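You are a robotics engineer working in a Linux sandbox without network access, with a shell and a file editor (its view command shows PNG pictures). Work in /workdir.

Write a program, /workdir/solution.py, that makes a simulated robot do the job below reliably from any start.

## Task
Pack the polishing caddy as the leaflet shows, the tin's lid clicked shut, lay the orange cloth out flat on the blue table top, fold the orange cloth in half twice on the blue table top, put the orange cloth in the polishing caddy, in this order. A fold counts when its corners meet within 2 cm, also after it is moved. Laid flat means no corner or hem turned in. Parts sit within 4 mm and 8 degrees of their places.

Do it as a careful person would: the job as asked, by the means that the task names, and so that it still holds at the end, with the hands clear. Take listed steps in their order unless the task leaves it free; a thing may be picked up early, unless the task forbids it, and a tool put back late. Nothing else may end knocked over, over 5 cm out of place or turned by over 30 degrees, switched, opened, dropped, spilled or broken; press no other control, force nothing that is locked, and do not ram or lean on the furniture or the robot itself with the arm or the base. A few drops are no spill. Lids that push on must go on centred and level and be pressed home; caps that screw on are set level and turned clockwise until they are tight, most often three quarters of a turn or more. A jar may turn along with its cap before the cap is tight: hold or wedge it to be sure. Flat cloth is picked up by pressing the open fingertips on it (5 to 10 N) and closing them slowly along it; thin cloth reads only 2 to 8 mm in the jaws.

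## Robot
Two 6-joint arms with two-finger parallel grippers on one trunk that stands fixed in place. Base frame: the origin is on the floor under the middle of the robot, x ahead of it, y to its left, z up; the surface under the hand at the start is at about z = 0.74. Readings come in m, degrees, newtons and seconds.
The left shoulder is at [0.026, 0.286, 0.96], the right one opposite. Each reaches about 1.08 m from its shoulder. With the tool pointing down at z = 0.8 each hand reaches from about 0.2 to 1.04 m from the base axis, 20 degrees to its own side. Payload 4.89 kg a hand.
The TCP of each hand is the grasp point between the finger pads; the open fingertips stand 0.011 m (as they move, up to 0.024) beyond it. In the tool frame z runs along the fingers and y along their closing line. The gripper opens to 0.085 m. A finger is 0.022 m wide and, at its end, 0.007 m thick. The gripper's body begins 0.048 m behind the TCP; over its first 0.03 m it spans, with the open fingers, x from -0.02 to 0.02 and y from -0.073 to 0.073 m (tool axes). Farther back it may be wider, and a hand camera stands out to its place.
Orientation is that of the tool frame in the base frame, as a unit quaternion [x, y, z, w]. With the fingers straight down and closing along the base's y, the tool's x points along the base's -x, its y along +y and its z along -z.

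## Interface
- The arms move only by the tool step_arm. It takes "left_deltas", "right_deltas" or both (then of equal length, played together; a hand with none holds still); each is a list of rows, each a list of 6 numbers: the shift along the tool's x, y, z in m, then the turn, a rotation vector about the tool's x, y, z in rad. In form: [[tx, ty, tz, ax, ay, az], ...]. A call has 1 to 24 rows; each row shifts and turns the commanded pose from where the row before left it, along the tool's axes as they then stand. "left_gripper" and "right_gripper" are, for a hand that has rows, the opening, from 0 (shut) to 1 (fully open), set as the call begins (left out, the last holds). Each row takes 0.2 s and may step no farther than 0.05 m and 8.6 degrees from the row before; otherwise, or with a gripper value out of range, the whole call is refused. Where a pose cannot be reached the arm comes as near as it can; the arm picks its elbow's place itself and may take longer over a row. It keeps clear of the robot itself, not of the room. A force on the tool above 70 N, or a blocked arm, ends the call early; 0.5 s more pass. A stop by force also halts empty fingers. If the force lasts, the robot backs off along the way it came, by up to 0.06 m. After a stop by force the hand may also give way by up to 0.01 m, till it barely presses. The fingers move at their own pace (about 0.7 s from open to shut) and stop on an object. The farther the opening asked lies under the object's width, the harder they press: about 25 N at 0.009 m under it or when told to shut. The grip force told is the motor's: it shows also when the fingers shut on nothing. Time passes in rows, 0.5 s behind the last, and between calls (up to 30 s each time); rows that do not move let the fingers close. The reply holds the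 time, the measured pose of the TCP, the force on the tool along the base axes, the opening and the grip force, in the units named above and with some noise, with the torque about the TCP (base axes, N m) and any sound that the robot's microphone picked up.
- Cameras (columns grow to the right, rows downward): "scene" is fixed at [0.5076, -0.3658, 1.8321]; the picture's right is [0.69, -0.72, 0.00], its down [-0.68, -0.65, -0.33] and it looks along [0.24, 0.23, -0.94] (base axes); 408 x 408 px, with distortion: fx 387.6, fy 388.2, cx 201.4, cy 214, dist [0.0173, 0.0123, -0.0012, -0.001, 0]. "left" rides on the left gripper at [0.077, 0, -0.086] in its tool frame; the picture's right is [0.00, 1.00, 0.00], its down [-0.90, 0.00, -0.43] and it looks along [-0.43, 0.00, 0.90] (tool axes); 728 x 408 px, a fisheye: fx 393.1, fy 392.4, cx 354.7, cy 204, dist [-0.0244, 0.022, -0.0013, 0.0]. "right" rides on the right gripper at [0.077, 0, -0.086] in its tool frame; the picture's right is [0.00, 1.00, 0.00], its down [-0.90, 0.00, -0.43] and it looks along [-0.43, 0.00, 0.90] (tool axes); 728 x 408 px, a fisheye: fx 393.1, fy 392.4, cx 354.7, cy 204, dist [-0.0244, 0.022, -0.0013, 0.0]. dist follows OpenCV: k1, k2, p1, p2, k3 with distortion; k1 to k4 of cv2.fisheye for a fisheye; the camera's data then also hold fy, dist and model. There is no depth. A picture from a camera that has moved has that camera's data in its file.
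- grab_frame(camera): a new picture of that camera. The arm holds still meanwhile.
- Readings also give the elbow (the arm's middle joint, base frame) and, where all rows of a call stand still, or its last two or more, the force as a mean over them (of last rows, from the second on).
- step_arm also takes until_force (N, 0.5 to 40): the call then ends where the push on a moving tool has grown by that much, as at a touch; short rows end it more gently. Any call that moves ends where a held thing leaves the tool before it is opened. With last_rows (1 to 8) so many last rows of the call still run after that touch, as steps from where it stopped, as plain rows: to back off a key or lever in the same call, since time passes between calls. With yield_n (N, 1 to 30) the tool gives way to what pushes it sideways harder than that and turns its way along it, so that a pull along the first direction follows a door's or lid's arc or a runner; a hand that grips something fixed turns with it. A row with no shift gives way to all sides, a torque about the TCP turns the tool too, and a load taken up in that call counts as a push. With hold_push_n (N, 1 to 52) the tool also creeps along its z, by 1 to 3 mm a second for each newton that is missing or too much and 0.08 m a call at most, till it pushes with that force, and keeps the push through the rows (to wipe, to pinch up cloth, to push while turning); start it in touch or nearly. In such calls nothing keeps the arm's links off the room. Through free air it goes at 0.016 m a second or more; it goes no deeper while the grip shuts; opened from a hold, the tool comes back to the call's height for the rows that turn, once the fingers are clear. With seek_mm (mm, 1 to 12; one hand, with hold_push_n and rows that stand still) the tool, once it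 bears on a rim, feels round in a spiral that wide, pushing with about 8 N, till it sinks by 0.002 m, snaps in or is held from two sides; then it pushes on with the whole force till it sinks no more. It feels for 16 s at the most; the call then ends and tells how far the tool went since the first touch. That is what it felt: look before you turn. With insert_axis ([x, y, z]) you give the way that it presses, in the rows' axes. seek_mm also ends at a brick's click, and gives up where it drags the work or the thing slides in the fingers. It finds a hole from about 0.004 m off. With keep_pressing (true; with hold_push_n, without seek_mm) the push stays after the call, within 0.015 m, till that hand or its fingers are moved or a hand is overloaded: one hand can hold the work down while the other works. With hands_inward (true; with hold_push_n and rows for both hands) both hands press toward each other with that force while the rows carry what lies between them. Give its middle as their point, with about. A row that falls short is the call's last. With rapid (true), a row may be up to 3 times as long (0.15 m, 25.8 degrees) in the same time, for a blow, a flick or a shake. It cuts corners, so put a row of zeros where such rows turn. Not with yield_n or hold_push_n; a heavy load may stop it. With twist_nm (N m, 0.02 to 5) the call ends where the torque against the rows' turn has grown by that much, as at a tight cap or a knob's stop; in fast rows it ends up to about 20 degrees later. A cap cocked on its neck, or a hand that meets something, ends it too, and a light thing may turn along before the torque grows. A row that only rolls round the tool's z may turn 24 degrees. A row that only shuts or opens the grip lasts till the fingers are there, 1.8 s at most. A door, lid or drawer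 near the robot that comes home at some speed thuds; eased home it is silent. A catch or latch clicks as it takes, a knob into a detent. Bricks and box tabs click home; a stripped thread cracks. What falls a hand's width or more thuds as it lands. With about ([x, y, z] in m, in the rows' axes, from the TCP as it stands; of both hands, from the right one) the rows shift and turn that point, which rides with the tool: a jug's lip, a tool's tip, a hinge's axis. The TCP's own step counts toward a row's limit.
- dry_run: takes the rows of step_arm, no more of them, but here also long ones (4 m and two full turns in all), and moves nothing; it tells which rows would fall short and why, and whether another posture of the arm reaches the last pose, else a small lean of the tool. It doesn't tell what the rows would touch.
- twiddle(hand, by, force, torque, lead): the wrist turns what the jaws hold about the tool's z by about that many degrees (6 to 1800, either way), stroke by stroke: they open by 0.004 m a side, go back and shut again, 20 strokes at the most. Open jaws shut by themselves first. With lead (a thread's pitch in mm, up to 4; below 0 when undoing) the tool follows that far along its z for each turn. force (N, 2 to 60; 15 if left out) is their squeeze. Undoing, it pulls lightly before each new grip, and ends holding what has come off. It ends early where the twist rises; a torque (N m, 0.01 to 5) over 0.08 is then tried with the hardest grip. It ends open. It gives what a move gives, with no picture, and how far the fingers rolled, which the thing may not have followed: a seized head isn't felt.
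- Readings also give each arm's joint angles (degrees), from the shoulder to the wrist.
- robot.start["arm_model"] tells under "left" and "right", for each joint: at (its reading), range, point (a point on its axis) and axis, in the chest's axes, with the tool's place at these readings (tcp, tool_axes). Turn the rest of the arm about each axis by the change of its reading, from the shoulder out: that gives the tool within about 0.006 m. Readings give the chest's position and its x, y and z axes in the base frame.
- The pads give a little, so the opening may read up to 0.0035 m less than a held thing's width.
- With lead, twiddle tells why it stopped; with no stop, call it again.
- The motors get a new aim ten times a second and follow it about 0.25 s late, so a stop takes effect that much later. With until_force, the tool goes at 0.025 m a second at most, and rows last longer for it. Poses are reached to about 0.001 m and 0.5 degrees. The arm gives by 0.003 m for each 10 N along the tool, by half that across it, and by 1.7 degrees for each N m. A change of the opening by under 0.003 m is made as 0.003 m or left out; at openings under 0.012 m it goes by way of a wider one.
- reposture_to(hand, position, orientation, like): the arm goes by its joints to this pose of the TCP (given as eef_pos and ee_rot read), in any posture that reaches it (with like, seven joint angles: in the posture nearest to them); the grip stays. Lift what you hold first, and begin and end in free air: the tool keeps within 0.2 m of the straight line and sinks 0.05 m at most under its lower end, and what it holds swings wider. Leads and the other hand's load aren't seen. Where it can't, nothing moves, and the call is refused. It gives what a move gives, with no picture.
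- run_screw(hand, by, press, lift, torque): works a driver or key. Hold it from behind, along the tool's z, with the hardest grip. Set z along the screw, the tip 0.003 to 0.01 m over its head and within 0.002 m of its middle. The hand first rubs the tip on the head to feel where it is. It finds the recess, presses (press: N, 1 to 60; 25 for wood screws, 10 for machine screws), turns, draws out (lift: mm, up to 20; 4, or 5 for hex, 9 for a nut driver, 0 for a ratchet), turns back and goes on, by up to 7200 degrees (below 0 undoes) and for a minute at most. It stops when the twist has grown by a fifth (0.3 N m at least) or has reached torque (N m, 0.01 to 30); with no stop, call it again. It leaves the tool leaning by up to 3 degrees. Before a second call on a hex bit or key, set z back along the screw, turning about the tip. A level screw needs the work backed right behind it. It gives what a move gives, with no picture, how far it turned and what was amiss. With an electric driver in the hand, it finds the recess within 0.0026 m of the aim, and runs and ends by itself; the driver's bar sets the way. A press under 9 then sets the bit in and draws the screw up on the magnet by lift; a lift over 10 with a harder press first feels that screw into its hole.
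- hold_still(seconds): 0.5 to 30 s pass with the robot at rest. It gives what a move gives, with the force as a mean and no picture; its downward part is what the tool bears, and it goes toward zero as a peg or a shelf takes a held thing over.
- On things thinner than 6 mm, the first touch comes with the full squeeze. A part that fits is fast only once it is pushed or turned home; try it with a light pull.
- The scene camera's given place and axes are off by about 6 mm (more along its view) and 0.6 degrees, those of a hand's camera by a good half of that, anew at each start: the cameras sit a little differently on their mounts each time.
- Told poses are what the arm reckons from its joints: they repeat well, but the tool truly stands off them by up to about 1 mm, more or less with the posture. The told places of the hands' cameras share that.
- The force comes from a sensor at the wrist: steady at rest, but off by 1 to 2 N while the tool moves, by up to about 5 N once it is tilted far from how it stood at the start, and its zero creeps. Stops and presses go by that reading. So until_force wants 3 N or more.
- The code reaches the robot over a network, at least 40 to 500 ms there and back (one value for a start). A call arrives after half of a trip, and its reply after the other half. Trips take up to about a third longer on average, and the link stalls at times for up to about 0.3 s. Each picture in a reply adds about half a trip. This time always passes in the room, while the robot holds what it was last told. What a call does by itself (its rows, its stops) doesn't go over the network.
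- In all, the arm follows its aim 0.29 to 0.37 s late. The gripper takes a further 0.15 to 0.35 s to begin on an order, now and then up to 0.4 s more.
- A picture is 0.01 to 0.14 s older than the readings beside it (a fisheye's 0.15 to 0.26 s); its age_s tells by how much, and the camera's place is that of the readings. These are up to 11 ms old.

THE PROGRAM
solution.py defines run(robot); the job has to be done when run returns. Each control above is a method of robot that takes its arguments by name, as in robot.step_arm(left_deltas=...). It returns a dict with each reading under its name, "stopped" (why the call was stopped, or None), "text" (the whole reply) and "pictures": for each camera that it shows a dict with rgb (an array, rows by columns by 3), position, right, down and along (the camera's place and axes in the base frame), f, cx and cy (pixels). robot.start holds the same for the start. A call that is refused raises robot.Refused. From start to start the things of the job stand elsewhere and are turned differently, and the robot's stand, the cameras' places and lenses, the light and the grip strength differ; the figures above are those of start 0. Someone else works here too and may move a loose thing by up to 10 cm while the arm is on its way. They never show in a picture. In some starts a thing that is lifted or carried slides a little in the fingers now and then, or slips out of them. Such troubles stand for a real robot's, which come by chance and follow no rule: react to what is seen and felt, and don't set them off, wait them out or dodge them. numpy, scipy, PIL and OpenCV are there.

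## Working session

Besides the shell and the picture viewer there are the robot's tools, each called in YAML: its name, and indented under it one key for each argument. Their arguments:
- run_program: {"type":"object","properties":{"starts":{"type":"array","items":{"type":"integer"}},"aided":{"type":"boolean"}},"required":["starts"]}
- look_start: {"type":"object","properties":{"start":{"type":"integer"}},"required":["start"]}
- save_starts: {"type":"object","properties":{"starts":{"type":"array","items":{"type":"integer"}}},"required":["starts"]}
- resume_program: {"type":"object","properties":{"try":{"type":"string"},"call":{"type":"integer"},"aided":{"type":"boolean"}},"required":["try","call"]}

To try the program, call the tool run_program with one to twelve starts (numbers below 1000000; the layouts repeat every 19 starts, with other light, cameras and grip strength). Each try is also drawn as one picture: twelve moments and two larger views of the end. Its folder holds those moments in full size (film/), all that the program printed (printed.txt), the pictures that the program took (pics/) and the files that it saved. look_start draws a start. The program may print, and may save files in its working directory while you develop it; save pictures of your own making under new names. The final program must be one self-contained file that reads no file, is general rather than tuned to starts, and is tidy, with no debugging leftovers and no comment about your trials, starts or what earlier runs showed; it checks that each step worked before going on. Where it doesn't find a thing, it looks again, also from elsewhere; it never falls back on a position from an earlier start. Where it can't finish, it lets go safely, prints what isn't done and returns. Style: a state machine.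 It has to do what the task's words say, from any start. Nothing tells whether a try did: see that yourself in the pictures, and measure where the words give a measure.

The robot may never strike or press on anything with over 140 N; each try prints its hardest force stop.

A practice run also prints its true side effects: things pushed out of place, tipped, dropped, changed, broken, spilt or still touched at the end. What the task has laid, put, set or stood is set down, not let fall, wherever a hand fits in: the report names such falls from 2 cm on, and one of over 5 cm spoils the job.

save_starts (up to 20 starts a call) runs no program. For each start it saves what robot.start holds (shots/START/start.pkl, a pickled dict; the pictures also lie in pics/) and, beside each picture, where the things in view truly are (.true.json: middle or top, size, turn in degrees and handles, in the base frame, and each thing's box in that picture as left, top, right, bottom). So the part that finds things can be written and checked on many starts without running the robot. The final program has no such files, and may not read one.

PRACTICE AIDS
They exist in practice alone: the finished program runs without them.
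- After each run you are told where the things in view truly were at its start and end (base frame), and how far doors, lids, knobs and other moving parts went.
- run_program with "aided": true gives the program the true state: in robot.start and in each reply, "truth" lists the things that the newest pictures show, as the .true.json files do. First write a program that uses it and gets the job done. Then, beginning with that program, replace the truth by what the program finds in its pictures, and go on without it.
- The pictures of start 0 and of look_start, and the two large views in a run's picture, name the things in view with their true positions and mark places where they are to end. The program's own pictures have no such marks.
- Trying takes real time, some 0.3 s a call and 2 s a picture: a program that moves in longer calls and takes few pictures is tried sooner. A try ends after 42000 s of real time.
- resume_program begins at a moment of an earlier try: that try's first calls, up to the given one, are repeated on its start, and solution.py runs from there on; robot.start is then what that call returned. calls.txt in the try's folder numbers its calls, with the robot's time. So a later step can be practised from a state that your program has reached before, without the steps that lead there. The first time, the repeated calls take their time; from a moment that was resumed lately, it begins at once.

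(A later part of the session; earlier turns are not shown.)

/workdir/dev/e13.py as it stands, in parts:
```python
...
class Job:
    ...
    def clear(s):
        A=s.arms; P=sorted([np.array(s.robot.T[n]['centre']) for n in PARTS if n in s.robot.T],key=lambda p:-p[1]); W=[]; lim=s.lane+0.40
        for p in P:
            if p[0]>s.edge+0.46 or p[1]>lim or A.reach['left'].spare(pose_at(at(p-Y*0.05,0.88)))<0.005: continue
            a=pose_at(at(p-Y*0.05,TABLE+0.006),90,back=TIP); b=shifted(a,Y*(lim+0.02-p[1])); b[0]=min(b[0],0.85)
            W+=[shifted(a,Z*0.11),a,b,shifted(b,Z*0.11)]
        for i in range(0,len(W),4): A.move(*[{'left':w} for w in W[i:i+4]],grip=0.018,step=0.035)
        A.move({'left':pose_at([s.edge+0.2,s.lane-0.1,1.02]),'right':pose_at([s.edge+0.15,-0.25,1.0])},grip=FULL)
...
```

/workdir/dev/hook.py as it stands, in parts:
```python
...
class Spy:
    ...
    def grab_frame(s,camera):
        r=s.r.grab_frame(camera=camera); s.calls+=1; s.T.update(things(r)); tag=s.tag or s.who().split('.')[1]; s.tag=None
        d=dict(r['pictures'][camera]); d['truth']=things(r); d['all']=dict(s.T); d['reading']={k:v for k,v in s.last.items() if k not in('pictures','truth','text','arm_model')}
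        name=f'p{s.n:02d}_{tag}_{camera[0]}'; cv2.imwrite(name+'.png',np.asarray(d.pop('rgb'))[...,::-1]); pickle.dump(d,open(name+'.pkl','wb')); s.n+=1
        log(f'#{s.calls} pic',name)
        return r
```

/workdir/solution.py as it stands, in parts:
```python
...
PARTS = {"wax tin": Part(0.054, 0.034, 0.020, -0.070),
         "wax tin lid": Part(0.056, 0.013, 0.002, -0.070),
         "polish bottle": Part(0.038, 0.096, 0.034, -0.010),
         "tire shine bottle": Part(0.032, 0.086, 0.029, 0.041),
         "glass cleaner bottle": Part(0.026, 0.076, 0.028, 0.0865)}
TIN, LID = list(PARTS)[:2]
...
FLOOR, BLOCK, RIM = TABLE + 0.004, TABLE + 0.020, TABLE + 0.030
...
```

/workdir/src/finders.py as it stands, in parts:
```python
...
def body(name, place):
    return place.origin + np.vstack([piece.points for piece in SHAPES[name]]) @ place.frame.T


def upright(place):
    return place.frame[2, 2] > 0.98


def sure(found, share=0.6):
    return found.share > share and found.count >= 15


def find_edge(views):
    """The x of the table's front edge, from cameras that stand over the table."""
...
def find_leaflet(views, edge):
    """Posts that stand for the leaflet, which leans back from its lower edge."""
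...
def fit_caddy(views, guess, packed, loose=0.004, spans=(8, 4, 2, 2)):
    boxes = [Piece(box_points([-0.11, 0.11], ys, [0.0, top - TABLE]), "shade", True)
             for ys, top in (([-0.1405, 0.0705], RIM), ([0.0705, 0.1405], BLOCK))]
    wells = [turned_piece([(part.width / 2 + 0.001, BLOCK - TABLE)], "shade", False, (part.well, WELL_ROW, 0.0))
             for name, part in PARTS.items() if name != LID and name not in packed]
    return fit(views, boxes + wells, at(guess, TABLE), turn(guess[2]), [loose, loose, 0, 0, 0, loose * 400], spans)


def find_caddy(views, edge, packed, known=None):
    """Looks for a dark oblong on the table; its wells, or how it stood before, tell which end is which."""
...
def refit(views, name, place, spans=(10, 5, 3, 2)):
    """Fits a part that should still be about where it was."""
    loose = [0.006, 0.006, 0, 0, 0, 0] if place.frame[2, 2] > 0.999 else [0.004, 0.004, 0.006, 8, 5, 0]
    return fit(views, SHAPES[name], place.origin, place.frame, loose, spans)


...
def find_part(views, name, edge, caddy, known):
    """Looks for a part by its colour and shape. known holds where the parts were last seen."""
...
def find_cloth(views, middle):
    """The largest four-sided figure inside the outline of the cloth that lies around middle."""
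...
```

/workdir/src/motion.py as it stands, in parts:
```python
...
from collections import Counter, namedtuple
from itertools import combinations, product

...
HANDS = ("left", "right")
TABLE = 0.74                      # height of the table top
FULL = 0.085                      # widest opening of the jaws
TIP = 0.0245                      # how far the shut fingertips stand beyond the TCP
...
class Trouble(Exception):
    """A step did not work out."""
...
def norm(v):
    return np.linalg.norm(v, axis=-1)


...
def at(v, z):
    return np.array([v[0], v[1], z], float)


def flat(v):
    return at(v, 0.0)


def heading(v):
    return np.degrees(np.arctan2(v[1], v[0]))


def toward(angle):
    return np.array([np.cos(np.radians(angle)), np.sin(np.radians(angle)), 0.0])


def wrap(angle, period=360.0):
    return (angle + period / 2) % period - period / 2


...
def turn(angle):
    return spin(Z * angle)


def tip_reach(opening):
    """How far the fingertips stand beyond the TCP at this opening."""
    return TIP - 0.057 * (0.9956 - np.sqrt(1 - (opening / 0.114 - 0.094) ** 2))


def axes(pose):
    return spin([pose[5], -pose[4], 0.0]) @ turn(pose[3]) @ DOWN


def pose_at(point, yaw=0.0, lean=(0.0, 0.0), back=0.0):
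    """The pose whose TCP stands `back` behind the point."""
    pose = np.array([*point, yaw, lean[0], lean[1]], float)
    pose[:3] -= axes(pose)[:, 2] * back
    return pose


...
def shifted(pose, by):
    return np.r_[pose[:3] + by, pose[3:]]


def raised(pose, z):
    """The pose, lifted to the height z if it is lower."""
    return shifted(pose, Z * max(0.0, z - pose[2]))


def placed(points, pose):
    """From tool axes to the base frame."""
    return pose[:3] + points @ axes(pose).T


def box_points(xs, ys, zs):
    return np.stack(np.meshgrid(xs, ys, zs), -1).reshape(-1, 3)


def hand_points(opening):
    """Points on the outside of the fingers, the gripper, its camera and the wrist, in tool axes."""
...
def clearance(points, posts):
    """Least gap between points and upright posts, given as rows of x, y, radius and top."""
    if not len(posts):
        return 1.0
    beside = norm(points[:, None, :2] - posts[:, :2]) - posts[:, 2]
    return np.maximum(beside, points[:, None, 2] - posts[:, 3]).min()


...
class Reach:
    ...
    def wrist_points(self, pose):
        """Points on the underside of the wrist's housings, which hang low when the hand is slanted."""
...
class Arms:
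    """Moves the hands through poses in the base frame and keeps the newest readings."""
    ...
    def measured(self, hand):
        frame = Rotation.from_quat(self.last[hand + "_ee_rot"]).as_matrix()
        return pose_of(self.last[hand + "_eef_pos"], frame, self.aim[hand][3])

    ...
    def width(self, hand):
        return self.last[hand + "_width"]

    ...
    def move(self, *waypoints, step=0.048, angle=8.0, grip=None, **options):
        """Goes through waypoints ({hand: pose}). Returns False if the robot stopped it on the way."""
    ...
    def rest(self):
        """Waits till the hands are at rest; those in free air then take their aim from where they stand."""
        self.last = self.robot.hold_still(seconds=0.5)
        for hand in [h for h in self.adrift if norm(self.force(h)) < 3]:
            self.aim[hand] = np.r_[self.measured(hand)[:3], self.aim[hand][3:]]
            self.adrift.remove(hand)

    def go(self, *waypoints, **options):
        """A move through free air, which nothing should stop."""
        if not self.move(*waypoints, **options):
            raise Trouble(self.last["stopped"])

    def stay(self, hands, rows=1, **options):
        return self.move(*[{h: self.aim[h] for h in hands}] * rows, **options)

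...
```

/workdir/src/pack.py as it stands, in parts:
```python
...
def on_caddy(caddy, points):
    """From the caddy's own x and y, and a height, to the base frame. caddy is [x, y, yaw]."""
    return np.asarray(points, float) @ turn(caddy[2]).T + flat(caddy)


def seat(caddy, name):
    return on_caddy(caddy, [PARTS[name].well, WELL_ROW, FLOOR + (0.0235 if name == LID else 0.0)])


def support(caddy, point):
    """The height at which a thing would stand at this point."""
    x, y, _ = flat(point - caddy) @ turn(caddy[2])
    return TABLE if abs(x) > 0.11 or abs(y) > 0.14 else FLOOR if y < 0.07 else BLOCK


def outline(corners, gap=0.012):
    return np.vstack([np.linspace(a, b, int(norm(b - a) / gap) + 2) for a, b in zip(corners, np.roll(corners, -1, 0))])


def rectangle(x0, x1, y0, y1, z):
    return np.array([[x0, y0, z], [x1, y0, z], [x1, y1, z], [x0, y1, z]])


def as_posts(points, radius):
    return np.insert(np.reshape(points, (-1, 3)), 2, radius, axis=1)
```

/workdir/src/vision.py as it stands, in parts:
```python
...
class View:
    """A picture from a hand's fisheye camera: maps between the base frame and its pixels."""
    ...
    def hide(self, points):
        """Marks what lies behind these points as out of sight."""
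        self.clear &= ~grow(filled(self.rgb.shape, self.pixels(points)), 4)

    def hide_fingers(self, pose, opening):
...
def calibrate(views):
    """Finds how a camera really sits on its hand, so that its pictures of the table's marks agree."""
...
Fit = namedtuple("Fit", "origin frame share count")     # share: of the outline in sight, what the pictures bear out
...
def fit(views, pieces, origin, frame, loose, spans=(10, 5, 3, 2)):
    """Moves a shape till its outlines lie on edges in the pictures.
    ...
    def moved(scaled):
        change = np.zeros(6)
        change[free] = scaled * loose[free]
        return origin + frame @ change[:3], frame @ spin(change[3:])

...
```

```bash
cd /workdir && cat > src/scene.py <<'EOF'


# ---------------------------------------------------------------- what is where

class Scene:
    """What is known of the things on the table."""

    def __init__(self):
        self.edge = self.caddy = self.cloth = None
        self.leaflet = np.zeros((0, 4))
        self.parts, self.packed = {}, []

    def loose(self):
        return [name for name in PARTS if name not in self.packed]

    def place_caddy(self, found):
        self.caddy = at(found.origin, heading(found.frame[:, 0]))
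        self.parts.update({name: Fit(seat(self.caddy, name), np.eye(3), 0, 0) for name in self.packed})

    def update_caddy(self, views):
        """Takes the caddy's place from these pictures. False if they do not show it."""
        for view, name in product(views, self.packed):
            view.hide(body(name, self.parts[name]))
        found = NOTHING if self.caddy is None else fit_caddy(views, self.caddy, self.packed)
        if not sure(found, 0.66):
            found = find_caddy(views, self.edge, self.packed, self.caddy)
        if sure(found):
            self.place_caddy(found)
        return sure(found)

    def update_part(self, views, name):
        """Takes a loose part's place from these pictures. False if they do not show it."""
        found = refit(views, name, self.parts[name]) if name in self.parts else NOTHING
        if not sure(found, 0.72):
            found = find_part(views, name, self.edge, self.caddy, self.parts)
        if sure(found):
            self.parts[name] = found
        return sure(found)

    def tray_rim(self):
        return outline(on_caddy(self.caddy, rectangle(-0.1075, 0.1075, -0.138, 0.0685, RIM)), 0.006)

    def posts(self, *but):
        """Everything that the hands keep clear of, but for the things named."""
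        rows = [self.leaflet]
        for name, place in self.parts.items():
            if name not in but:
                radius, axis = PARTS[name].width / 2, place.frame[:, 2]
                line = np.linspace(place.origin, place.origin + axis * PARTS[name].height, 5)
                rows.append(as_posts(line + Z * radius * norm(axis[:2]), radius))
        if "caddy" not in but:
            block = outline(on_caddy(self.caddy, rectangle(-0.105, 0.105, 0.075, 0.135, BLOCK - 0.002)))
            rows += [as_posts(self.tray_rim(), 0.002), as_posts(block, 0.005)]
        if "cloth" not in but:
            rows.append(as_posts(outline(self.cloth.corners + Z * 0.003), 0.003))
        return np.vstack(rows)

    def bare_spots(self, name, room):
        """Places on the table with this much room around them, those on the part's way to its well first."""
        posts, cloth, found = self.posts(name), self.cloth.corners[:, :2].astype(np.float32), []
        for spot in box_points(self.edge + np.arange(0.06, 0.37, 0.03), np.arange(-0.45, 0.46, 0.03), [TABLE]):
            gap = clearance(spot[None], posts)
            if gap > room and cv2.pointPolygonTest(cloth, tuple(spot[:2]), False) < 0 and support(self.caddy, spot) == TABLE:
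                way = norm(spot - self.parts[name].origin) + norm(spot - seat(self.caddy, name))
                found.append((way + 0.01 / min(gap - room + 0.02, 0.06), spot))
        return [spot for _, spot in sorted(found, key=lambda pair: pair[0])]


# ---------------------------------------------------------------- looking and getting about

OTHER = {"left": "right", "right": "left"}
PARK = {"left": pose_at([0.42, 0.58, 1.0]), "right": pose_at([0.50, -0.45, 1.0])}
CRUISE = TABLE + 0.19             # a hand at this height passes over everything but the leaflet


def overlook(point, height, yaw):
    """The pose at which a hand's camera, this high over the table, has the point in the middle of its free view."""
    return pose_at(at(point + toward(yaw) * (0.077 - 0.34 * height), TABLE + height - 0.086), yaw)


class Worker:
    """What all the steps share."""

    def __init__(self, robot):
        self.robot, self.arms, self.scene = robot, Arms(robot), Scene()
        self.mounts = {}

    def look(self, hand, hide=True):
        self.arms.rest()
        view = View(self.robot.grab_frame(camera=hand)["pictures"][hand], self.mounts.get(hand, np.zeros(6)))
        if hide:
            view.hide_fingers(self.arms.measured(hand), self.arms.width(hand))
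        return view

    def gap(self, hand, pose, hull, posts):
        """Room between the posts and the hand with its wrist, and between the table and the wrist."""
        wrist = self.arms.reach[hand].wrist_points(pose)
        near = posts[norm(posts[:, :2] - pose[:2]) < 0.5]
        return min(clearance(np.vstack([placed(hull, pose), wrist]), near), wrist[:, 2].min() - TABLE)

    def margin(self, waypoints, opening, *but):
        """The least room or spare reach on the way through these waypoints."""
        hull, posts = hand_points(opening), self.scene.posts("cloth", *but)
        return min(min(self.arms.reach[h].spare(pose), self.gap(h, pose, hull, posts)) for w in waypoints for h, pose in w.items())

    def hop(self, goals, grip=FULL):
        """Takes empty hands up, across and down to new poses."""
        low = {h: raised(self.arms.aim[h], CRUISE) for h in goals if self.arms.aim[h][2] < CRUISE - 0.005}
        if low:
            self.arms.go({h: np.r_[pose[:3], pose[3], pose[4:] * 0.9] for h, pose in low.items()})
        self.arms.go({h: raised(pose, CRUISE) for h, pose in goals.items()}, grip=grip)
        if any(pose[2] < CRUISE for pose in goals.values()):
            self.arms.go(goals, step=0.02)

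    def park(self, *hands):
        away = [h for h in hands if norm(self.arms.aim[h] - PARK[h]) > 0.01]
        if away:
            self.hop({h: PARK[h] for h in away})

    def view_cloth(self, height, yaw, middle=None):
        """Finds the cloth with the left hand's camera, from more sides if some of it is out of sight."""
        middle, views = self.scene.cloth.corners.mean(0) if middle is None else middle, []
        self.park("right")
        for rise, twist in ((0.0, 0), (0.04, 0), (0.04, 60), (0.08, -60)):
            self.hop({"left": overlook(middle, min(height + rise, 0.5), yaw + twist)})
            views.append(self.look("left"))
            cloth = find_cloth(views, middle)
            if cloth and cloth.whole:
                self.scene.cloth = cloth
                return cloth
            if cloth:
                middle = cloth.corners.mean(0)
        raise Trouble("the cloth is not in sight")
EOF
cat > src/packing.py <<'EOF'


# ---------------------------------------------------------------- packing
# A grip is [x, y, z, lean]: where the part's foot is in tool axes, and at what lean of the hand it stands upright.

Plan = namedtuple("Plan", "cost hand pick put next")
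YAWS = range(-195, 226, 15)
TOUR = ((0.54, 0.0, 1.02, 0), (0.62, -0.07, 1.04, 80), (0.72, 0.0, 1.07, 0), (0.62, 0.07, 1.04, -80), (0.54, 0.0, 0.93, 0))
NUDGES = ((0, 0), (0, 0), (1.8, 0), (-1.8, 0), (0, 1.6), (0, -1.6), (3.5, 0), (-3.5, 0))       # mm


def lean_of(pose):
    return pose[4:] @ toward(pose[3])[:2]


def leaning(point, yaw, lean, back=0.0):
    """A pose that leans about the closing line of the fingers."""
    return pose_at(point, yaw, toward(yaw)[:2] * lean, back)


def grasp(name, place, yaw, lean):
    """The pose at which the pads close on the part's axis, with the fingertips clear of what it rests on."""
    part, axis = PARTS[name], place.frame[:, 2]
    corner, cosine = 0.011 * abs(np.sin(np.radians(lean))), np.cos(np.radians(lean))
    if axis[2] > 0.7:
        pad = min(0.018, (part.height - part.grip) / 2)
        along = part.grip + corner + pad * cosine
    else:
        pad, along = min(0.018, (part.width / 2 - 0.002 - corner) / cosine), part.height * 0.45
    return leaning(place.origin + axis * along, yaw, lean, tip_reach(part.width) - pad)


def grip_of(pose, place):
    x, _, z = place.frame[:, 2] @ axes(pose)
    return np.r_[(place.origin - pose[:3]) @ axes(pose), np.degrees(np.arctan2(-x, -z))]


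def held_place(pose, grip):
    return Fit(placed(grip[:3], pose), axes(pose) @ axes(leaning(Z, 0, grip[3])).T, 0, 0)


def carrying(grip, foot, yaw, lean):
    pose = leaning(foot, yaw, lean)
    return shifted(pose, -axes(pose) @ grip[:3])


class Packing(Worker):
    """The steps that put the tin, its lid and the bottles in their wells."""

    def __init__(self, robot):
        super().__init__(robot)
        self.tours = 0
        self.name = self.plan = self.grip = self.grip_error = None

    # -------- planning

    def cheapest(self, hand, poses, opening, near_yaw, *but):
        """Of some poses, the one with most room for the least turn of the wrist, and what it costs."""
        hull, posts, reach, best = hand_points(opening), self.scene.posts(*but), self.arms.reach[hand], (np.inf, None)
        for pose in sorted(poses, key=lambda p: abs(p[3] - near_yaw)):
            cost = abs(pose[3] - near_yaw) / 90 + max(0, -pose[4]) / 10
            if cost + 0.6 < best[0] and min(reach.spare(pose), reach.spare(raised(pose, CRUISE - 0.04))) > 0.012:
                gap = self.gap(hand, pose, hull, posts)
                if gap > 0.002 and cost + 0.02 / min(gap, 0.03) < best[0]:
                    best = cost + 0.02 / min(gap, 0.03), pose
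        return best

    def best_put(self, hand, grip, foot, near_yaw, lying=None):
        """The best pose for putting the part there: upright, or else, at the lean `lying`, with its cap toward the robot."""
        poses = [carrying(grip, foot, yaw, grip[3] if lying is None else lying) for yaw in YAWS]
        if lying is not None:
            poses = [pose for pose in poses if held_place(pose, grip).frame[0, 2] < -0.9]
        but = (self.name, TIN) if self.name == LID and foot[2] > BLOCK else (self.name,)
        return self.cheapest(hand, poses, PARTS[self.name].width + 0.012, near_yaw, *but)

    def picks(self, hand):
        """The best pose for taking the part, for each way of holding it."""
        place, found = self.scene.parts[self.name], []
        if upright(place):
            choices = [(lean, YAWS) for lean in (0, 10, -10, 20, -20, 30, -30)]
        else:
            ways = [heading(place.frame[:, 2]) + np.array([-360, 0, 360]) + flip for flip in (0, -180)]
            choices = product((0, 20, -20, 42, -42, 52, -52), ways)
        for lean, yaws in choices:
            poses = [grasp(self.name, place, yaw, lean) for yaw in yaws if YAWS[0] <= yaw <= YAWS[-1]]
            cost, pose = self.cheapest(hand, poses, self.opening(), 10, self.name)
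            if pose is not None:
                found.append((cost, pose, grip_of(pose, place)))
        return found

    def opening(self):
        return min(FULL, PARTS[self.name].width + 0.026)

    def best_plan(self, hand, picks, foot, next_step, most_lean=None):
        best = Plan(np.inf, hand, None, None, next_step)
        for cost, pick, grip in picks:
            lean = lean_of(pick) if most_lean is None else grip[3]
            if cost + abs(lean) / 6 < best.cost and abs(lean) <= (most_lean or 25):
                more, put = self.best_put(hand, grip, foot, pick[3] / 2, lean if most_lean is None else None)
                best = min(best, Plan(cost + more + abs(lean) / 6, hand, pick, put, next_step), key=lambda plan: plan.cost)
        return best

    def within_reach(self, hand, spots):
        return [spot for spot in spots if self.arms.reach[hand].spare(pose_at(at(spot, CRUISE))) > 0.02]

    def make_plan(self):
        """Straight to the well if the right hand can do that; else first to a spot where the part is easier to take."""
        scene, radius = self.scene, PARTS[self.name].width / 2
        picks = {hand: self.picks(hand) for hand in HANDS}
        plan = self.best_plan("right", picks["right"], seat(scene.caddy, self.name), "insert", 31)
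        if plan.cost < 20:
            return plan
        for lying in (False, True)[:2 - upright(scene.parts[self.name])]:
            spots = scene.bare_spots(self.name, 0.1 if lying else radius + 0.02)
            for hand in HANDS if lying or upright(scene.parts[self.name]) else HANDS[::-1]:
                usable = self.within_reach(hand, spots if lying or not upright(scene.parts[self.name]) else self.within_reach("right", spots))
                for spot in usable[:12:2]:
                    plan = self.best_plan(hand, picks[hand], spot + Z * radius * lying, "set_down", None if lying else 50)
                    if plan.cost < 30:
                        return plan
        raise Trouble("no way to take the " + self.name)

    # -------- handling

    def carry(self, goal):
        """Takes the part to a pose on the lowest way that is clear."""
        arms, hand, posts, best = self.arms, self.plan.hand, self.scene.posts(self.name), (np.inf, None)
        load = body(self.name, held_place(arms.aim[hand], self.grip))[::4]
        hull = np.vstack([hand_points(arms.width(hand)), (load - arms.aim[hand][:3]) @ axes(arms.aim[hand])])
        for z, detour in product(np.arange(TABLE + 0.06, TABLE + 0.27, 0.02), (0.0, 0.1)):
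            if z + detour < best[0]:
                a, b = raised(arms.aim[hand], z), raised(goal, z)
                way = [a, shifted((a + b) / 2, -X * detour), b]
                poses = [a] + [p for p, q in zip(way, way[1:]) for p in np.linspace(p, q, int(norm((q - p)[:3]) / 0.02) + 3)[1:]]
                gap = min(self.gap(hand, pose, hull, posts) for pose in poses)
                spare = min(arms.reach[hand].spare(pose) for pose in poses)
                best = min(best, (z + detour + 100 * (max(0, 0.015 - gap) + max(0, 0.005 - spare)), way), key=lambda pair: pair[0])
        arms.go(*[{hand: pose} for pose in best[1]], step=0.04)
        if best[1][-1][2] > goal[2] + 0.001:
            arms.go({hand: goal}, step=0.018)

    def seen_grip(self, view, grip):
        pose = self.arms.measured(self.plan.hand)
        place = held_place(pose, grip)
        found = fit([view], SHAPES[self.name], place.origin, place.frame, [0.002, 0.001, 0.003, 0, 2, 0], (14, 8, 4, 2))
        if abs(self.arms.width(self.plan.hand) - PARTS[self.name].width) > 0.007 or not sure(found, 0.45):
            raise Trouble(f"the {self.name} is not in the hand")
        view.hide(body(self.name, found))
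        return grip_of(pose, found)

    def check_grip(self):
        """Sees how far the part has slid since it was taken; returns the picture."""
        view = self.look(self.plan.hand)
        self.grip = self.seen_grip(view, self.grip + self.grip_error) - self.grip_error
        return view

    def lower(self, pose, clear):
        """Goes down to the pose, slowly from `clear` above it, till the part touches. Returns how high that was."""
        hand = self.plan.hand
        self.arms.go({hand: shifted(pose, Z * clear)}, step=0.015)
        self.arms.move({hand: shifted(pose, -Z * 0.008)}, until_force=4, step=0.003)
        return self.arms.measured(hand)[2] - pose[2]

    def let_go(self):
        hand, part = self.plan.hand, PARTS[self.name]
        self.scene.parts[self.name] = held_place(self.arms.measured(hand), self.grip)
        self.arms.stay([hand], grip=part.width + 0.012)
        self.grip = None
        self.arms.nudge([hand], Z * (part.height - part.grip + 0.04), step=0.025)

    def find_caddy_again(self):
        for height in (0.28, 0.4):
            pose = overlook(self.scene.caddy, height, 0)
            if self.grip is None:
                self.hop({"right": pose})
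            else:
                self.carry(pose)
            if self.scene.update_caddy([self.look("right") if self.grip is None else self.check_grip()]):
                return
        raise Trouble("the caddy is not in sight")

    # -------- states

    def survey(self):
        """Looks the table over from several sides; the first tour also sets up the cameras."""
        scene, views = self.scene, {h: [] for h in HANDS}
        aside = (0.0, 0.0, -0.12, 0.12)[self.tours % 4]
        self.tours += 1
        for x, y, z, yaw in TOUR:
            self.hop({h: pose_at([x - abs(aside) / 2, y + middle + aside, z], yaw) for h, middle in zip(HANDS, (0.30, -0.32))})
            for h in HANDS:
                views[h].append(self.look(h))
        self.mounts = self.mounts or {h: calibrate(views[h]) for h in HANDS}
        both = views["left"] + views["right"]
        scene.edge = scene.edge or find_edge(both)
        scene.leaflet = find_leaflet(both, scene.edge)
        scene.cloth = find_cloth(both, [scene.edge + 0.25, 0.0]) or scene.cloth
        if not (scene.cloth and scene.update_caddy(views["right"])):
            raise Trouble("the cloth or the caddy is not in sight")
        missing = [name for name in scene.loose() if not scene.update_part(both, name)]
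        if missing:
            raise Trouble("not in sight: " + ", ".join(missing))
        return "fetch"

    def fetch(self):
        """Takes the next part, after a last look from just above it."""
        arms, scene = self.arms, self.scene
        if not scene.loose():
            return "view_heap"
        name = self.name = scene.loose()[0]
        _, hand, pick, _, next_step = self.plan = self.make_plan()
        self.park(OTHER[hand])
        self.hop({hand: shifted(pick, Z * 0.11)}, self.opening())
        view, before = self.look(hand), scene.parts[name]
        if not scene.update_part([view], name):
            raise Trouble(f"the {name} is gone")
        place = scene.parts[name]
        if norm(place.origin - before.origin) > 0.008 or place.frame[:, 2] @ before.frame[:, 2] < 0.99:
            return "fetch"
        yaw = pick[3] + (0 if upright(place) else wrap(heading(place.frame[:, 2]) - pick[3], 180))
        pose = grasp(name, place, yaw, lean_of(pick))
        arms.go({hand: raised(shifted(pose, Z * 0.01), pose[2] + body(name, place)[:, 2].max() - placed(Z * TIP, pose)[2] + 0.01)}, step=0.016)
        arms.go({hand: pose}, until_force=6)
        arms.stay([hand], grip=PARTS[name].width - 0.012)
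        view = self.look(hand)
        grip = grip_of(arms.measured(hand), place)
        seen = self.seen_grip(view, grip * [1, 0, 1, 1])
        self.grip_error = (seen - grip) * [1, 0, 1, 1] * (norm((seen - grip)[:3]) < 0.012)
        self.grip = seen - self.grip_error
        return next_step

    def set_down(self):
        """Puts the part on a bare spot of the table."""
        hand, put = self.plan.hand, self.plan.put
        if self.plan.next != "set_down":
            spots = self.within_reach(hand, self.scene.bare_spots(self.name, PARTS[self.name].width / 2 + 0.03))
            put = next((put for spot in spots[:30] for _, put in [self.best_put(hand, self.grip, spot, 0)] if put is not None), None)
            if put is None:
                raise Trouble("no bare spot for the " + self.name)
        target = held_place(put, self.grip)
        foot = at(target.origin, TABLE + (0 if target.frame[2, 2] > 0.7 else PARTS[self.name].width / 2))
        self.carry(shifted(put, Z * 0.04))
        before = self.grip[3]
        self.check_grip()
        lean = self.grip[3] if target.frame[2, 2] > 0.7 else lean_of(put) + self.grip[3] - before
        self.lower(carrying(self.grip, foot, put[3], lean), 0.008)
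        self.let_go()
        self.scene.parts[self.name] = Fit(foot, np.eye(3) if target.frame[2, 2] > 0.7 else target.frame, 0, 0)
        return "fetch"

    def aim_at_seat(self, yaw, nudge=(0, 0)):
        """Looks at the held part and its seat; returns the pose that brings them together, or None if the caddy has moved."""
        scene = self.scene
        before, view = seat(scene.caddy, self.name), self.check_grip()
        tin = copy(view)
        if not scene.update_caddy([view]):
            self.find_caddy_again()
            return None
        goal = seat(scene.caddy, self.name)
        if norm(goal - before) > 0.01:
            return None
        if self.name == LID:
            found = fit([tin], [WAX], seat(scene.caddy, TIN), np.eye(3), [0.001, 0.001, 0, 0, 0, 0], (5, 3, 2))
            goal = at(found.origin, goal[2]) if sure(found) else goal
        return carrying(self.grip, goal + turn(yaw) @ flat(nudge) / 1000, yaw, self.grip[3])

    def insert(self):
        """Lowers the part into its well, or the lid on to the tin; if it lands on the rim, lifts it and tries beside."""
        arms, name = self.arms, self.name
        _, pose = self.best_put("right", self.grip, seat(self.scene.caddy, name), arms.aim["right"][3] / 2)
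        if pose is None:
            return "set_down"
        yaw, arms.clicked = pose[3], False
        self.carry(shifted(pose, Z * 0.045))
        for nudge in NUDGES:
            pose = self.aim_at_seat(yaw, nudge)
            if pose is None:
                return "insert"
            high = self.lower(pose, 0.016 if name == LID else 0.021)
            if high > 0.004:
                arms.stay(["right"], 3, hold_push_n=10 if name == LID else 6, insert_axis=(-axes(pose)[2]).tolist())
                high = arms.measured("right")[2] - pose[2]
            if high < 0.005 or arms.clicked:
                self.let_go()
                return "check_seat"
            arms.nudge(["right"], Z * (0.03 - high), step=0.01)
        return "set_down"

    def seated(self, view, name):
        """Whether the part stands in its seat; False as well if the picture does not show it there."""
        goal = seat(self.scene.caddy, name)
        found = fit([view], [WAX] if name == TIN else SHAPES[name], goal, np.eye(3), [0.003, 0.003, 0, 0, 0, 0], (8, 4, 3, 2))
        return sure(found, 0.5) and norm(found.origin - goal) < 0.004

    def check_seat(self):
        scene, name = self.scene, self.name
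        view = self.look("right")
        bare = copy(view)
        bare.hide(body(name, scene.parts[name]))
        if not scene.update_caddy([bare]):
            self.find_caddy_again()
            view = self.look("right")
        if not self.seated(view, name):
            raise Trouble(f"the {name} is not in its place")
        if name == LID and not self.arms.clicked:
            return "press_lid"
        scene.packed.append(name)
        return "fetch"

    def press_lid(self):
        """Presses the middle of the lid with the shut fingertips till it clicks."""
        arms, near = self.arms, self.arms.aim["right"]
        top = seat(self.scene.caddy, LID) + Z * PARTS[LID].height
        poses = [leaning(top, near[3], lean_of(near) * share, TIP) for share in (0.0, 0.5, 1.0)]
        pose = next((p for p in poses if arms.reach["right"].spare(raised(p, near[2])) > 0.008), poses[-1])
        for force in (48, 52):
            arms.go({"right": shifted(pose, Z * 0.03)}, grip=0, step=0.02)
            arms.go({"right": shifted(pose, Z * 0.01)}, step=0.01)
            arms.move({"right": shifted(pose, -Z * 0.008)}, until_force=4, step=0.004)
            arms.stay(["right"], 6, hold_push_n=force)
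            arms.nudge(["right"], Z * 0.07, step=0.02)
            if arms.clicked:
                arms.stay(["right"], grip=FULL)
                return "check_seat"
        raise Trouble("the lid did not click")
EOF
sed -i 's/^from itertools/from copy import copy\nfrom itertools/' src/motion.py
sed -i 's/        self.clear &= ~grow(filled(self.rgb.shape, self.pixels(points)), 4)/        self.clear = self.clear \& ~grow(filled(self.rgb.shape, self.pixels(points)), 4)/' src/vision.py; grep -n "self.clear" src/vision.py
```

```text
64:        self.clear = np.pad(np.ones(np.subtract(self.rgb.shape[:2], 4), bool), 2)
68:        self.clear = self.clear & ~grow(filled(self.rgb.shape, self.pixels(points)), 4)
119:        return self.sample(self.clear, points) > 0.99
```

```bash
cd /workdir; ls; ls src dev tmp | head -100; wc -l src/*.py; cat src/motion.py
```

```text
an.py
an2.py
an3.py
an4.py
an5.py
dev
mk.py
mont.py
pics
runs
shots
show.sh
solution.py
src
start0
sum.sh
tmp
tools_sheet.py
tools_tab.py
dev:
cam.py
cl4.py
cl5.py
d1.py
d2.py
data.py
e1.py
e10.py
e11.py
e12.py
e13.py
e2.py
e3.py
e4.py
e5.py
e6.py
e7.py
e8.py
e9.py
fake.py
fake2.py
hook.py
lib0.py
lib1.py
lib2.py
off.py
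p1.py

src:
cloth0.py
finders.py
motion.py
pack.py
packing.py
scene.py
vision.py

tmp:
a.png
a6.py
c1.py
c2.py
edge0.py
f
f1.py
f2.py
g.py
k.py
k2.py
k3.py
layouts.txt
log.txt
m.png
mounts.pkl
p00_fold1_l.pkl
p00_fold1_l.png
p00_half2_l.pkl
p00_half2_l.png
p00_heap_l.pkl
p00_heap_l.png
p00_shut1_r.pkl
p00_shut1_r.png
p00_shut2_r.pkl
p00_shut2_r.png
p00_x_r.pkl
p00_x_r.png
p01_fold1_l.pkl
p01_fold1_l.png
p01_half2_r.pkl
p01_half2_r.png
p01_pre2_r.pkl
p01_pre2_r.png
p01_pre_r.pkl
p01_pre_r.png
p01_shut1_l.pkl
p01_shut1_l.png
p01_shut2_l.pkl
p01_shut2_l.png
p01_shut2_r.pkl
p01_shut2_r.png
p01_x_l.pkl
p01_x_l.png
p02_over2_r.pkl
p02_over2_r.png
p02_precarry_s.pkl
p02_precarry_s.png
p02_raised_r.pkl
p02_raised_r.png
p02_shut2_l.pkl
p02_shut2_l.png
p02_shut2_r.pkl
p02_shut2_r.png
p02_up1_r.pkl
p02_up1_r.png
p02_x_r.pkl
p02_x_r.png
p03_plan_s.pkl
p03_plan_s.png
p03_precarry_s.pkl
   32 src/cloth0.py
  147 src/finders.py
  255 src/motion.py
   42 src/pack.py
  325 src/packing.py
  133 src/scene.py
  264 src/vision.py
 1198 total
"""Packs the polishing caddy, lays the cloth flat, folds it twice and lays it in the caddy's tray."""
import re
from collections import Counter, namedtuple
from copy import copy
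from itertools import combinations, product

import cv2
import numpy as np
from scipy.optimize import least_squares
from scipy.spatial.transform import Rotation

X, Y, Z = np.eye(3)
HANDS = ("left", "right")
TABLE = 0.74                      # height of the table top
FULL = 0.085                      # widest opening of the jaws
TIP = 0.0245                      # how far the shut fingertips stand beyond the TCP
DOWN = np.diag([-1.0, 1.0, -1.0])


class Trouble(Exception):
    """A step did not work out."""


# ---------------------------------------------------------------- geometry
# A pose is [x, y, z, yaw, lean_x, lean_y]: the TCP, the roll about the fingers and how many
# degrees the fingers lean from straight down toward the base's x and y.

def norm(v):
    return np.linalg.norm(v, axis=-1)


def unit(v):
    return np.asarray(v, float) / norm(v)


def at(v, z):
    return np.array([v[0], v[1], z], float)


def flat(v):
    return at(v, 0.0)


def heading(v):
    return np.degrees(np.arctan2(v[1], v[0]))


def toward(angle):
    return np.array([np.cos(np.radians(angle)), np.sin(np.radians(angle)), 0.0])


def wrap(angle, period=360.0):
    return (angle + period / 2) % period - period / 2


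def spin(degrees):
    return cv2.Rodrigues(np.radians(np.asarray(degrees, float)))[0]


def turn(angle):
    return spin(Z * angle)


def tip_reach(opening):
    """How far the fingertips stand beyond the TCP at this opening."""
    return TIP - 0.057 * (0.9956 - np.sqrt(1 - (opening / 0.114 - 0.094) ** 2))


def axes(pose):
    return spin([pose[5], -pose[4], 0.0]) @ turn(pose[3]) @ DOWN


def pose_at(point, yaw=0.0, lean=(0.0, 0.0), back=0.0):
    """The pose whose TCP stands `back` behind the point."""
    pose = np.array([*point, yaw, lean[0], lean[1]], float)
    pose[:3] -= axes(pose)[:, 2] * back
    return pose


def pose_of(point, frame, near_yaw, back=0.0):
    """As pose_at, for tool axes given as a matrix."""
    side = np.hypot(*frame[:2, 2])
    lean = frame[:2, 2] * np.degrees(np.arctan2(side, -frame[2, 2])) / max(side, 1e-9)
    yaw = heading((spin([-lean[1], lean[0], 0.0]) @ frame @ DOWN)[:, 0])
    return pose_at(point, near_yaw + wrap(yaw - near_yaw), lean, back)


def shifted(pose, by):
    return np.r_[pose[:3] + by, pose[3:]]


def raised(pose, z):
    """The pose, lifted to the height z if it is lower."""
    return shifted(pose, Z * max(0.0, z - pose[2]))


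def placed(points, pose):
    """From tool axes to the base frame."""
    return pose[:3] + points @ axes(pose).T


def box_points(xs, ys, zs):
    return np.stack(np.meshgrid(xs, ys, zs), -1).reshape(-1, 3)


def hand_points(opening):
    """Points on the outside of the fingers, the gripper, its camera and the wrist, in tool axes."""
    half, tip = opening / 2, tip_reach(opening)
    side = np.vstack([box_points([-0.011, 0, 0.011], [half, half + 0.008], [tip, tip - 0.018]),
                      box_points([-0.014, 0.014], [half, half + 0.02], [tip - 0.038]),
                      box_points([-0.02, 0, 0.02], [0.02, 0.035, 0.05 + half / 2], [-0.04, -0.07])])
    ring = np.array([toward(a) for a in range(0, 360, 30)])
    return np.vstack([side, side * [1, -1, 1],
                      box_points([0.058, 0.077, 0.096], [-0.018, 0.018], [-0.068, -0.1]),
                      box_points([-0.06], [-0.025, 0.025], [-0.08, -0.13]),
                      *[ring * r - Z * z for r, z in ((0.04, 0.078), (0.045, 0.13), (0.06, 0.19), (0.065, 0.26))]])


def clearance(points, posts):
    """Least gap between points and upright posts, given as rows of x, y, radius and top."""
    if not len(posts):
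        return 1.0
    beside = norm(points[:, None, :2] - posts[:, :2]) - posts[:, 2]
    return np.maximum(beside, points[:, None, 2] - posts[:, 3]).min()


# ---------------------------------------------------------------- the arms

BOWL = np.array([-Z] + [toward(a) * r - Z * np.sqrt(1 - r * r) for a in range(0, 360, 60) for r in (0.7, 1.0)])


class Reach:
    """Tells from the arm's model whether it can take a pose, and where its wrist then is."""

    def __init__(self, start, hand):
        model = start["arm_model"][hand]
        p, normal = np.array(model["point"]), np.array(model["axis"][1])
        span = lambda a, b: norm((a - b) - normal * ((a - b) @ normal))
        self.base = p[0] + start["chest position"]
        self.offset, self.forearm_offset = (p[5] - p[0]) @ normal, (p[4] - p[0]) @ normal
        self.length = span(p[3], p[1]) + span(p[4], p[3])
        self.link = span(at(p[6], p[5][2]), p[5])
        self.hand = p[5][2] - model["tcp"][2]

    def posture(self, pose):
        """The wrist seen from the shoulder, the heading of the arm's plane and the way of the wrist's link."""
        z = axes(pose)[:, 2]
        wrist = pose[:3] - self.hand * z - self.base
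        plane = heading(wrist) - np.degrees(np.arcsin(np.clip(self.offset / np.hypot(*wrist[:2]), -1, 1)))
        return wrist, plane, unit(-z[2] * toward(plane) + (z @ toward(plane)) * Z)

    def spare(self, pose):
        """Length that the arm has to spare at this pose; below zero if the wrist cannot roll so far."""
        x, _, z = axes(pose).T
        wrist, plane, link = self.posture(pose)
        roll = np.degrees(np.arctan2(np.cross(link, x) @ z, -link @ x))
        roll = pose[3] - plane + wrap(roll - pose[3] + plane)
        end = wrist - self.link * link
        stretch = np.hypot(end @ toward(plane), end[2])
        return min(self.length - stretch, (170 - abs(roll)) * 0.002, np.hypot(*wrist[:2]) - 0.22)

    def wrist_points(self, pose):
        """Points on the underside of the wrist's housings, which hang low when the hand is slanted."""
        wrist, plane, link = self.posture(pose)
        side = toward(plane + 90) * (self.forearm_offset - self.offset)
        end = wrist + self.base - self.link * link
        middles = np.array([end + side * k for k in (0.9, 0.45, 0.0)] + [end + link * self.link * k for k in (0.6, 1.2)])
        return np.vstack([(middles[:, None] + 0.05 * BOWL).reshape(-1, 3), end + side + 0.07 * BOWL])


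class Arms:
    """Moves the hands through poses in the base frame and keeps the newest readings."""

    def __init__(self, robot):
        self.robot, self.last = robot, robot.start
        self.reach = {h: Reach(robot.start, h) for h in HANDS}
        self.aim = {h: np.zeros(6) for h in HANDS}
        self.aim = {h: self.measured(h) for h in HANDS}
        self.adrift = set()       # hands whose aim is only estimated, after a stop or a push
        self.clicked = False

    def measured(self, hand):
        frame = Rotation.from_quat(self.last[hand + "_ee_rot"]).as_matrix()
        return pose_of(self.last[hand + "_eef_pos"], frame, self.aim[hand][3])

    def force(self, hand):
        return np.array(self.last[hand + "_ft_force"])

    def width(self, hand):
        return self.last[hand + "_width"]

    def path(self, waypoints, step, angle):
        now = {h: self.aim[h] for h in waypoints[0]}
        path = {h: [] for h in now}
        for goal in waypoints:
            count = max(max(norm((goal[h] - now[h])[:3]) / step, norm((goal[h] - now[h])[3:]) / angle) for h in now)
            for h in now:
                path[h] += list(np.linspace(now[h], goal[h], max(1, int(np.ceil(count - 1e-6))) + 1)[1:])
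            now = goal
        return path

    def rows(self, hand, poses):
        return [[*map(float, axes(a).T @ (b - a)[:3]), *map(float, Rotation.from_matrix(axes(a).T @ axes(b)).as_rotvec())]
                for a, b in zip([self.aim[hand]] + poses, poses)]

    def move(self, *waypoints, step=0.048, angle=8.0, grip=None, **options):
        """Goes through waypoints ({hand: pose}). Returns False if the robot stopped it on the way."""
        path = self.path(waypoints, step, angle)
        for first in range(0, len(next(iter(path.values()))), 24):
            part = {h: poses[first:first + 24] for h, poses in path.items()}
            orders = {h + "_deltas": self.rows(h, poses) for h, poses in part.items()}
            if grip is not None:
                orders.update({h + "_gripper": float(np.clip(grip / FULL, 0, 1)) for h in part})
            self.last = self.robot.step_arm(**orders, **options)
            self.clicked |= bool(re.search("heard:.*(snap|click)", self.last["text"]))
            short = "out of reach" in self.last["text"]
            for h, poses in part.items():
                self.keep_track(h, poses[-1], short or self.last["stopped"] or "seek_mm" in options, "hold_push_n" in options)
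            if short:
                raise Trouble("an arm could not reach a pose")
            if self.last["stopped"]:
                return False
        return True

    def keep_track(self, hand, goal, cut_short, pushed):
        """Works out where the hand is commanded to be: a stop or a push leaves that off the goal."""
        self.aim[hand] = goal
        seen, give = self.measured(hand), 0.0003 * self.force(hand)
        loaded = norm(self.force(hand)) > 3
        if cut_short:
            turned = norm((seen - goal)[3:]) > 1.5
            self.aim[hand] = shifted(seen if turned else np.r_[seen[:3], goal[3:]], -give * loaded)
            self.adrift.add(hand)
        elif pushed:
            along = axes(seen)[:, 2]
            self.aim[hand] = shifted(goal, along * (((seen - goal)[:3] - give) @ along))
            self.adrift.add(hand)

    def rest(self):
        """Waits till the hands are at rest; those in free air then take their aim from where they stand."""
        self.last = self.robot.hold_still(seconds=0.5)
        for hand in [h for h in self.adrift if norm(self.force(h)) < 3]:
            self.aim[hand] = np.r_[self.measured(hand)[:3], self.aim[hand][3:]]
            self.adrift.remove(hand)

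    def go(self, *waypoints, **options):
        """A move through free air, which nothing should stop."""
        if not self.move(*waypoints, **options):
            raise Trouble(self.last["stopped"])

    def stay(self, hands, rows=1, **options):
        return self.move(*[{h: self.aim[h] for h in hands}] * rows, **options)

    def nudge(self, hands, by, **options):
        return self.move({h: shifted(self.aim[h], by) for h in hands}, **options)
```

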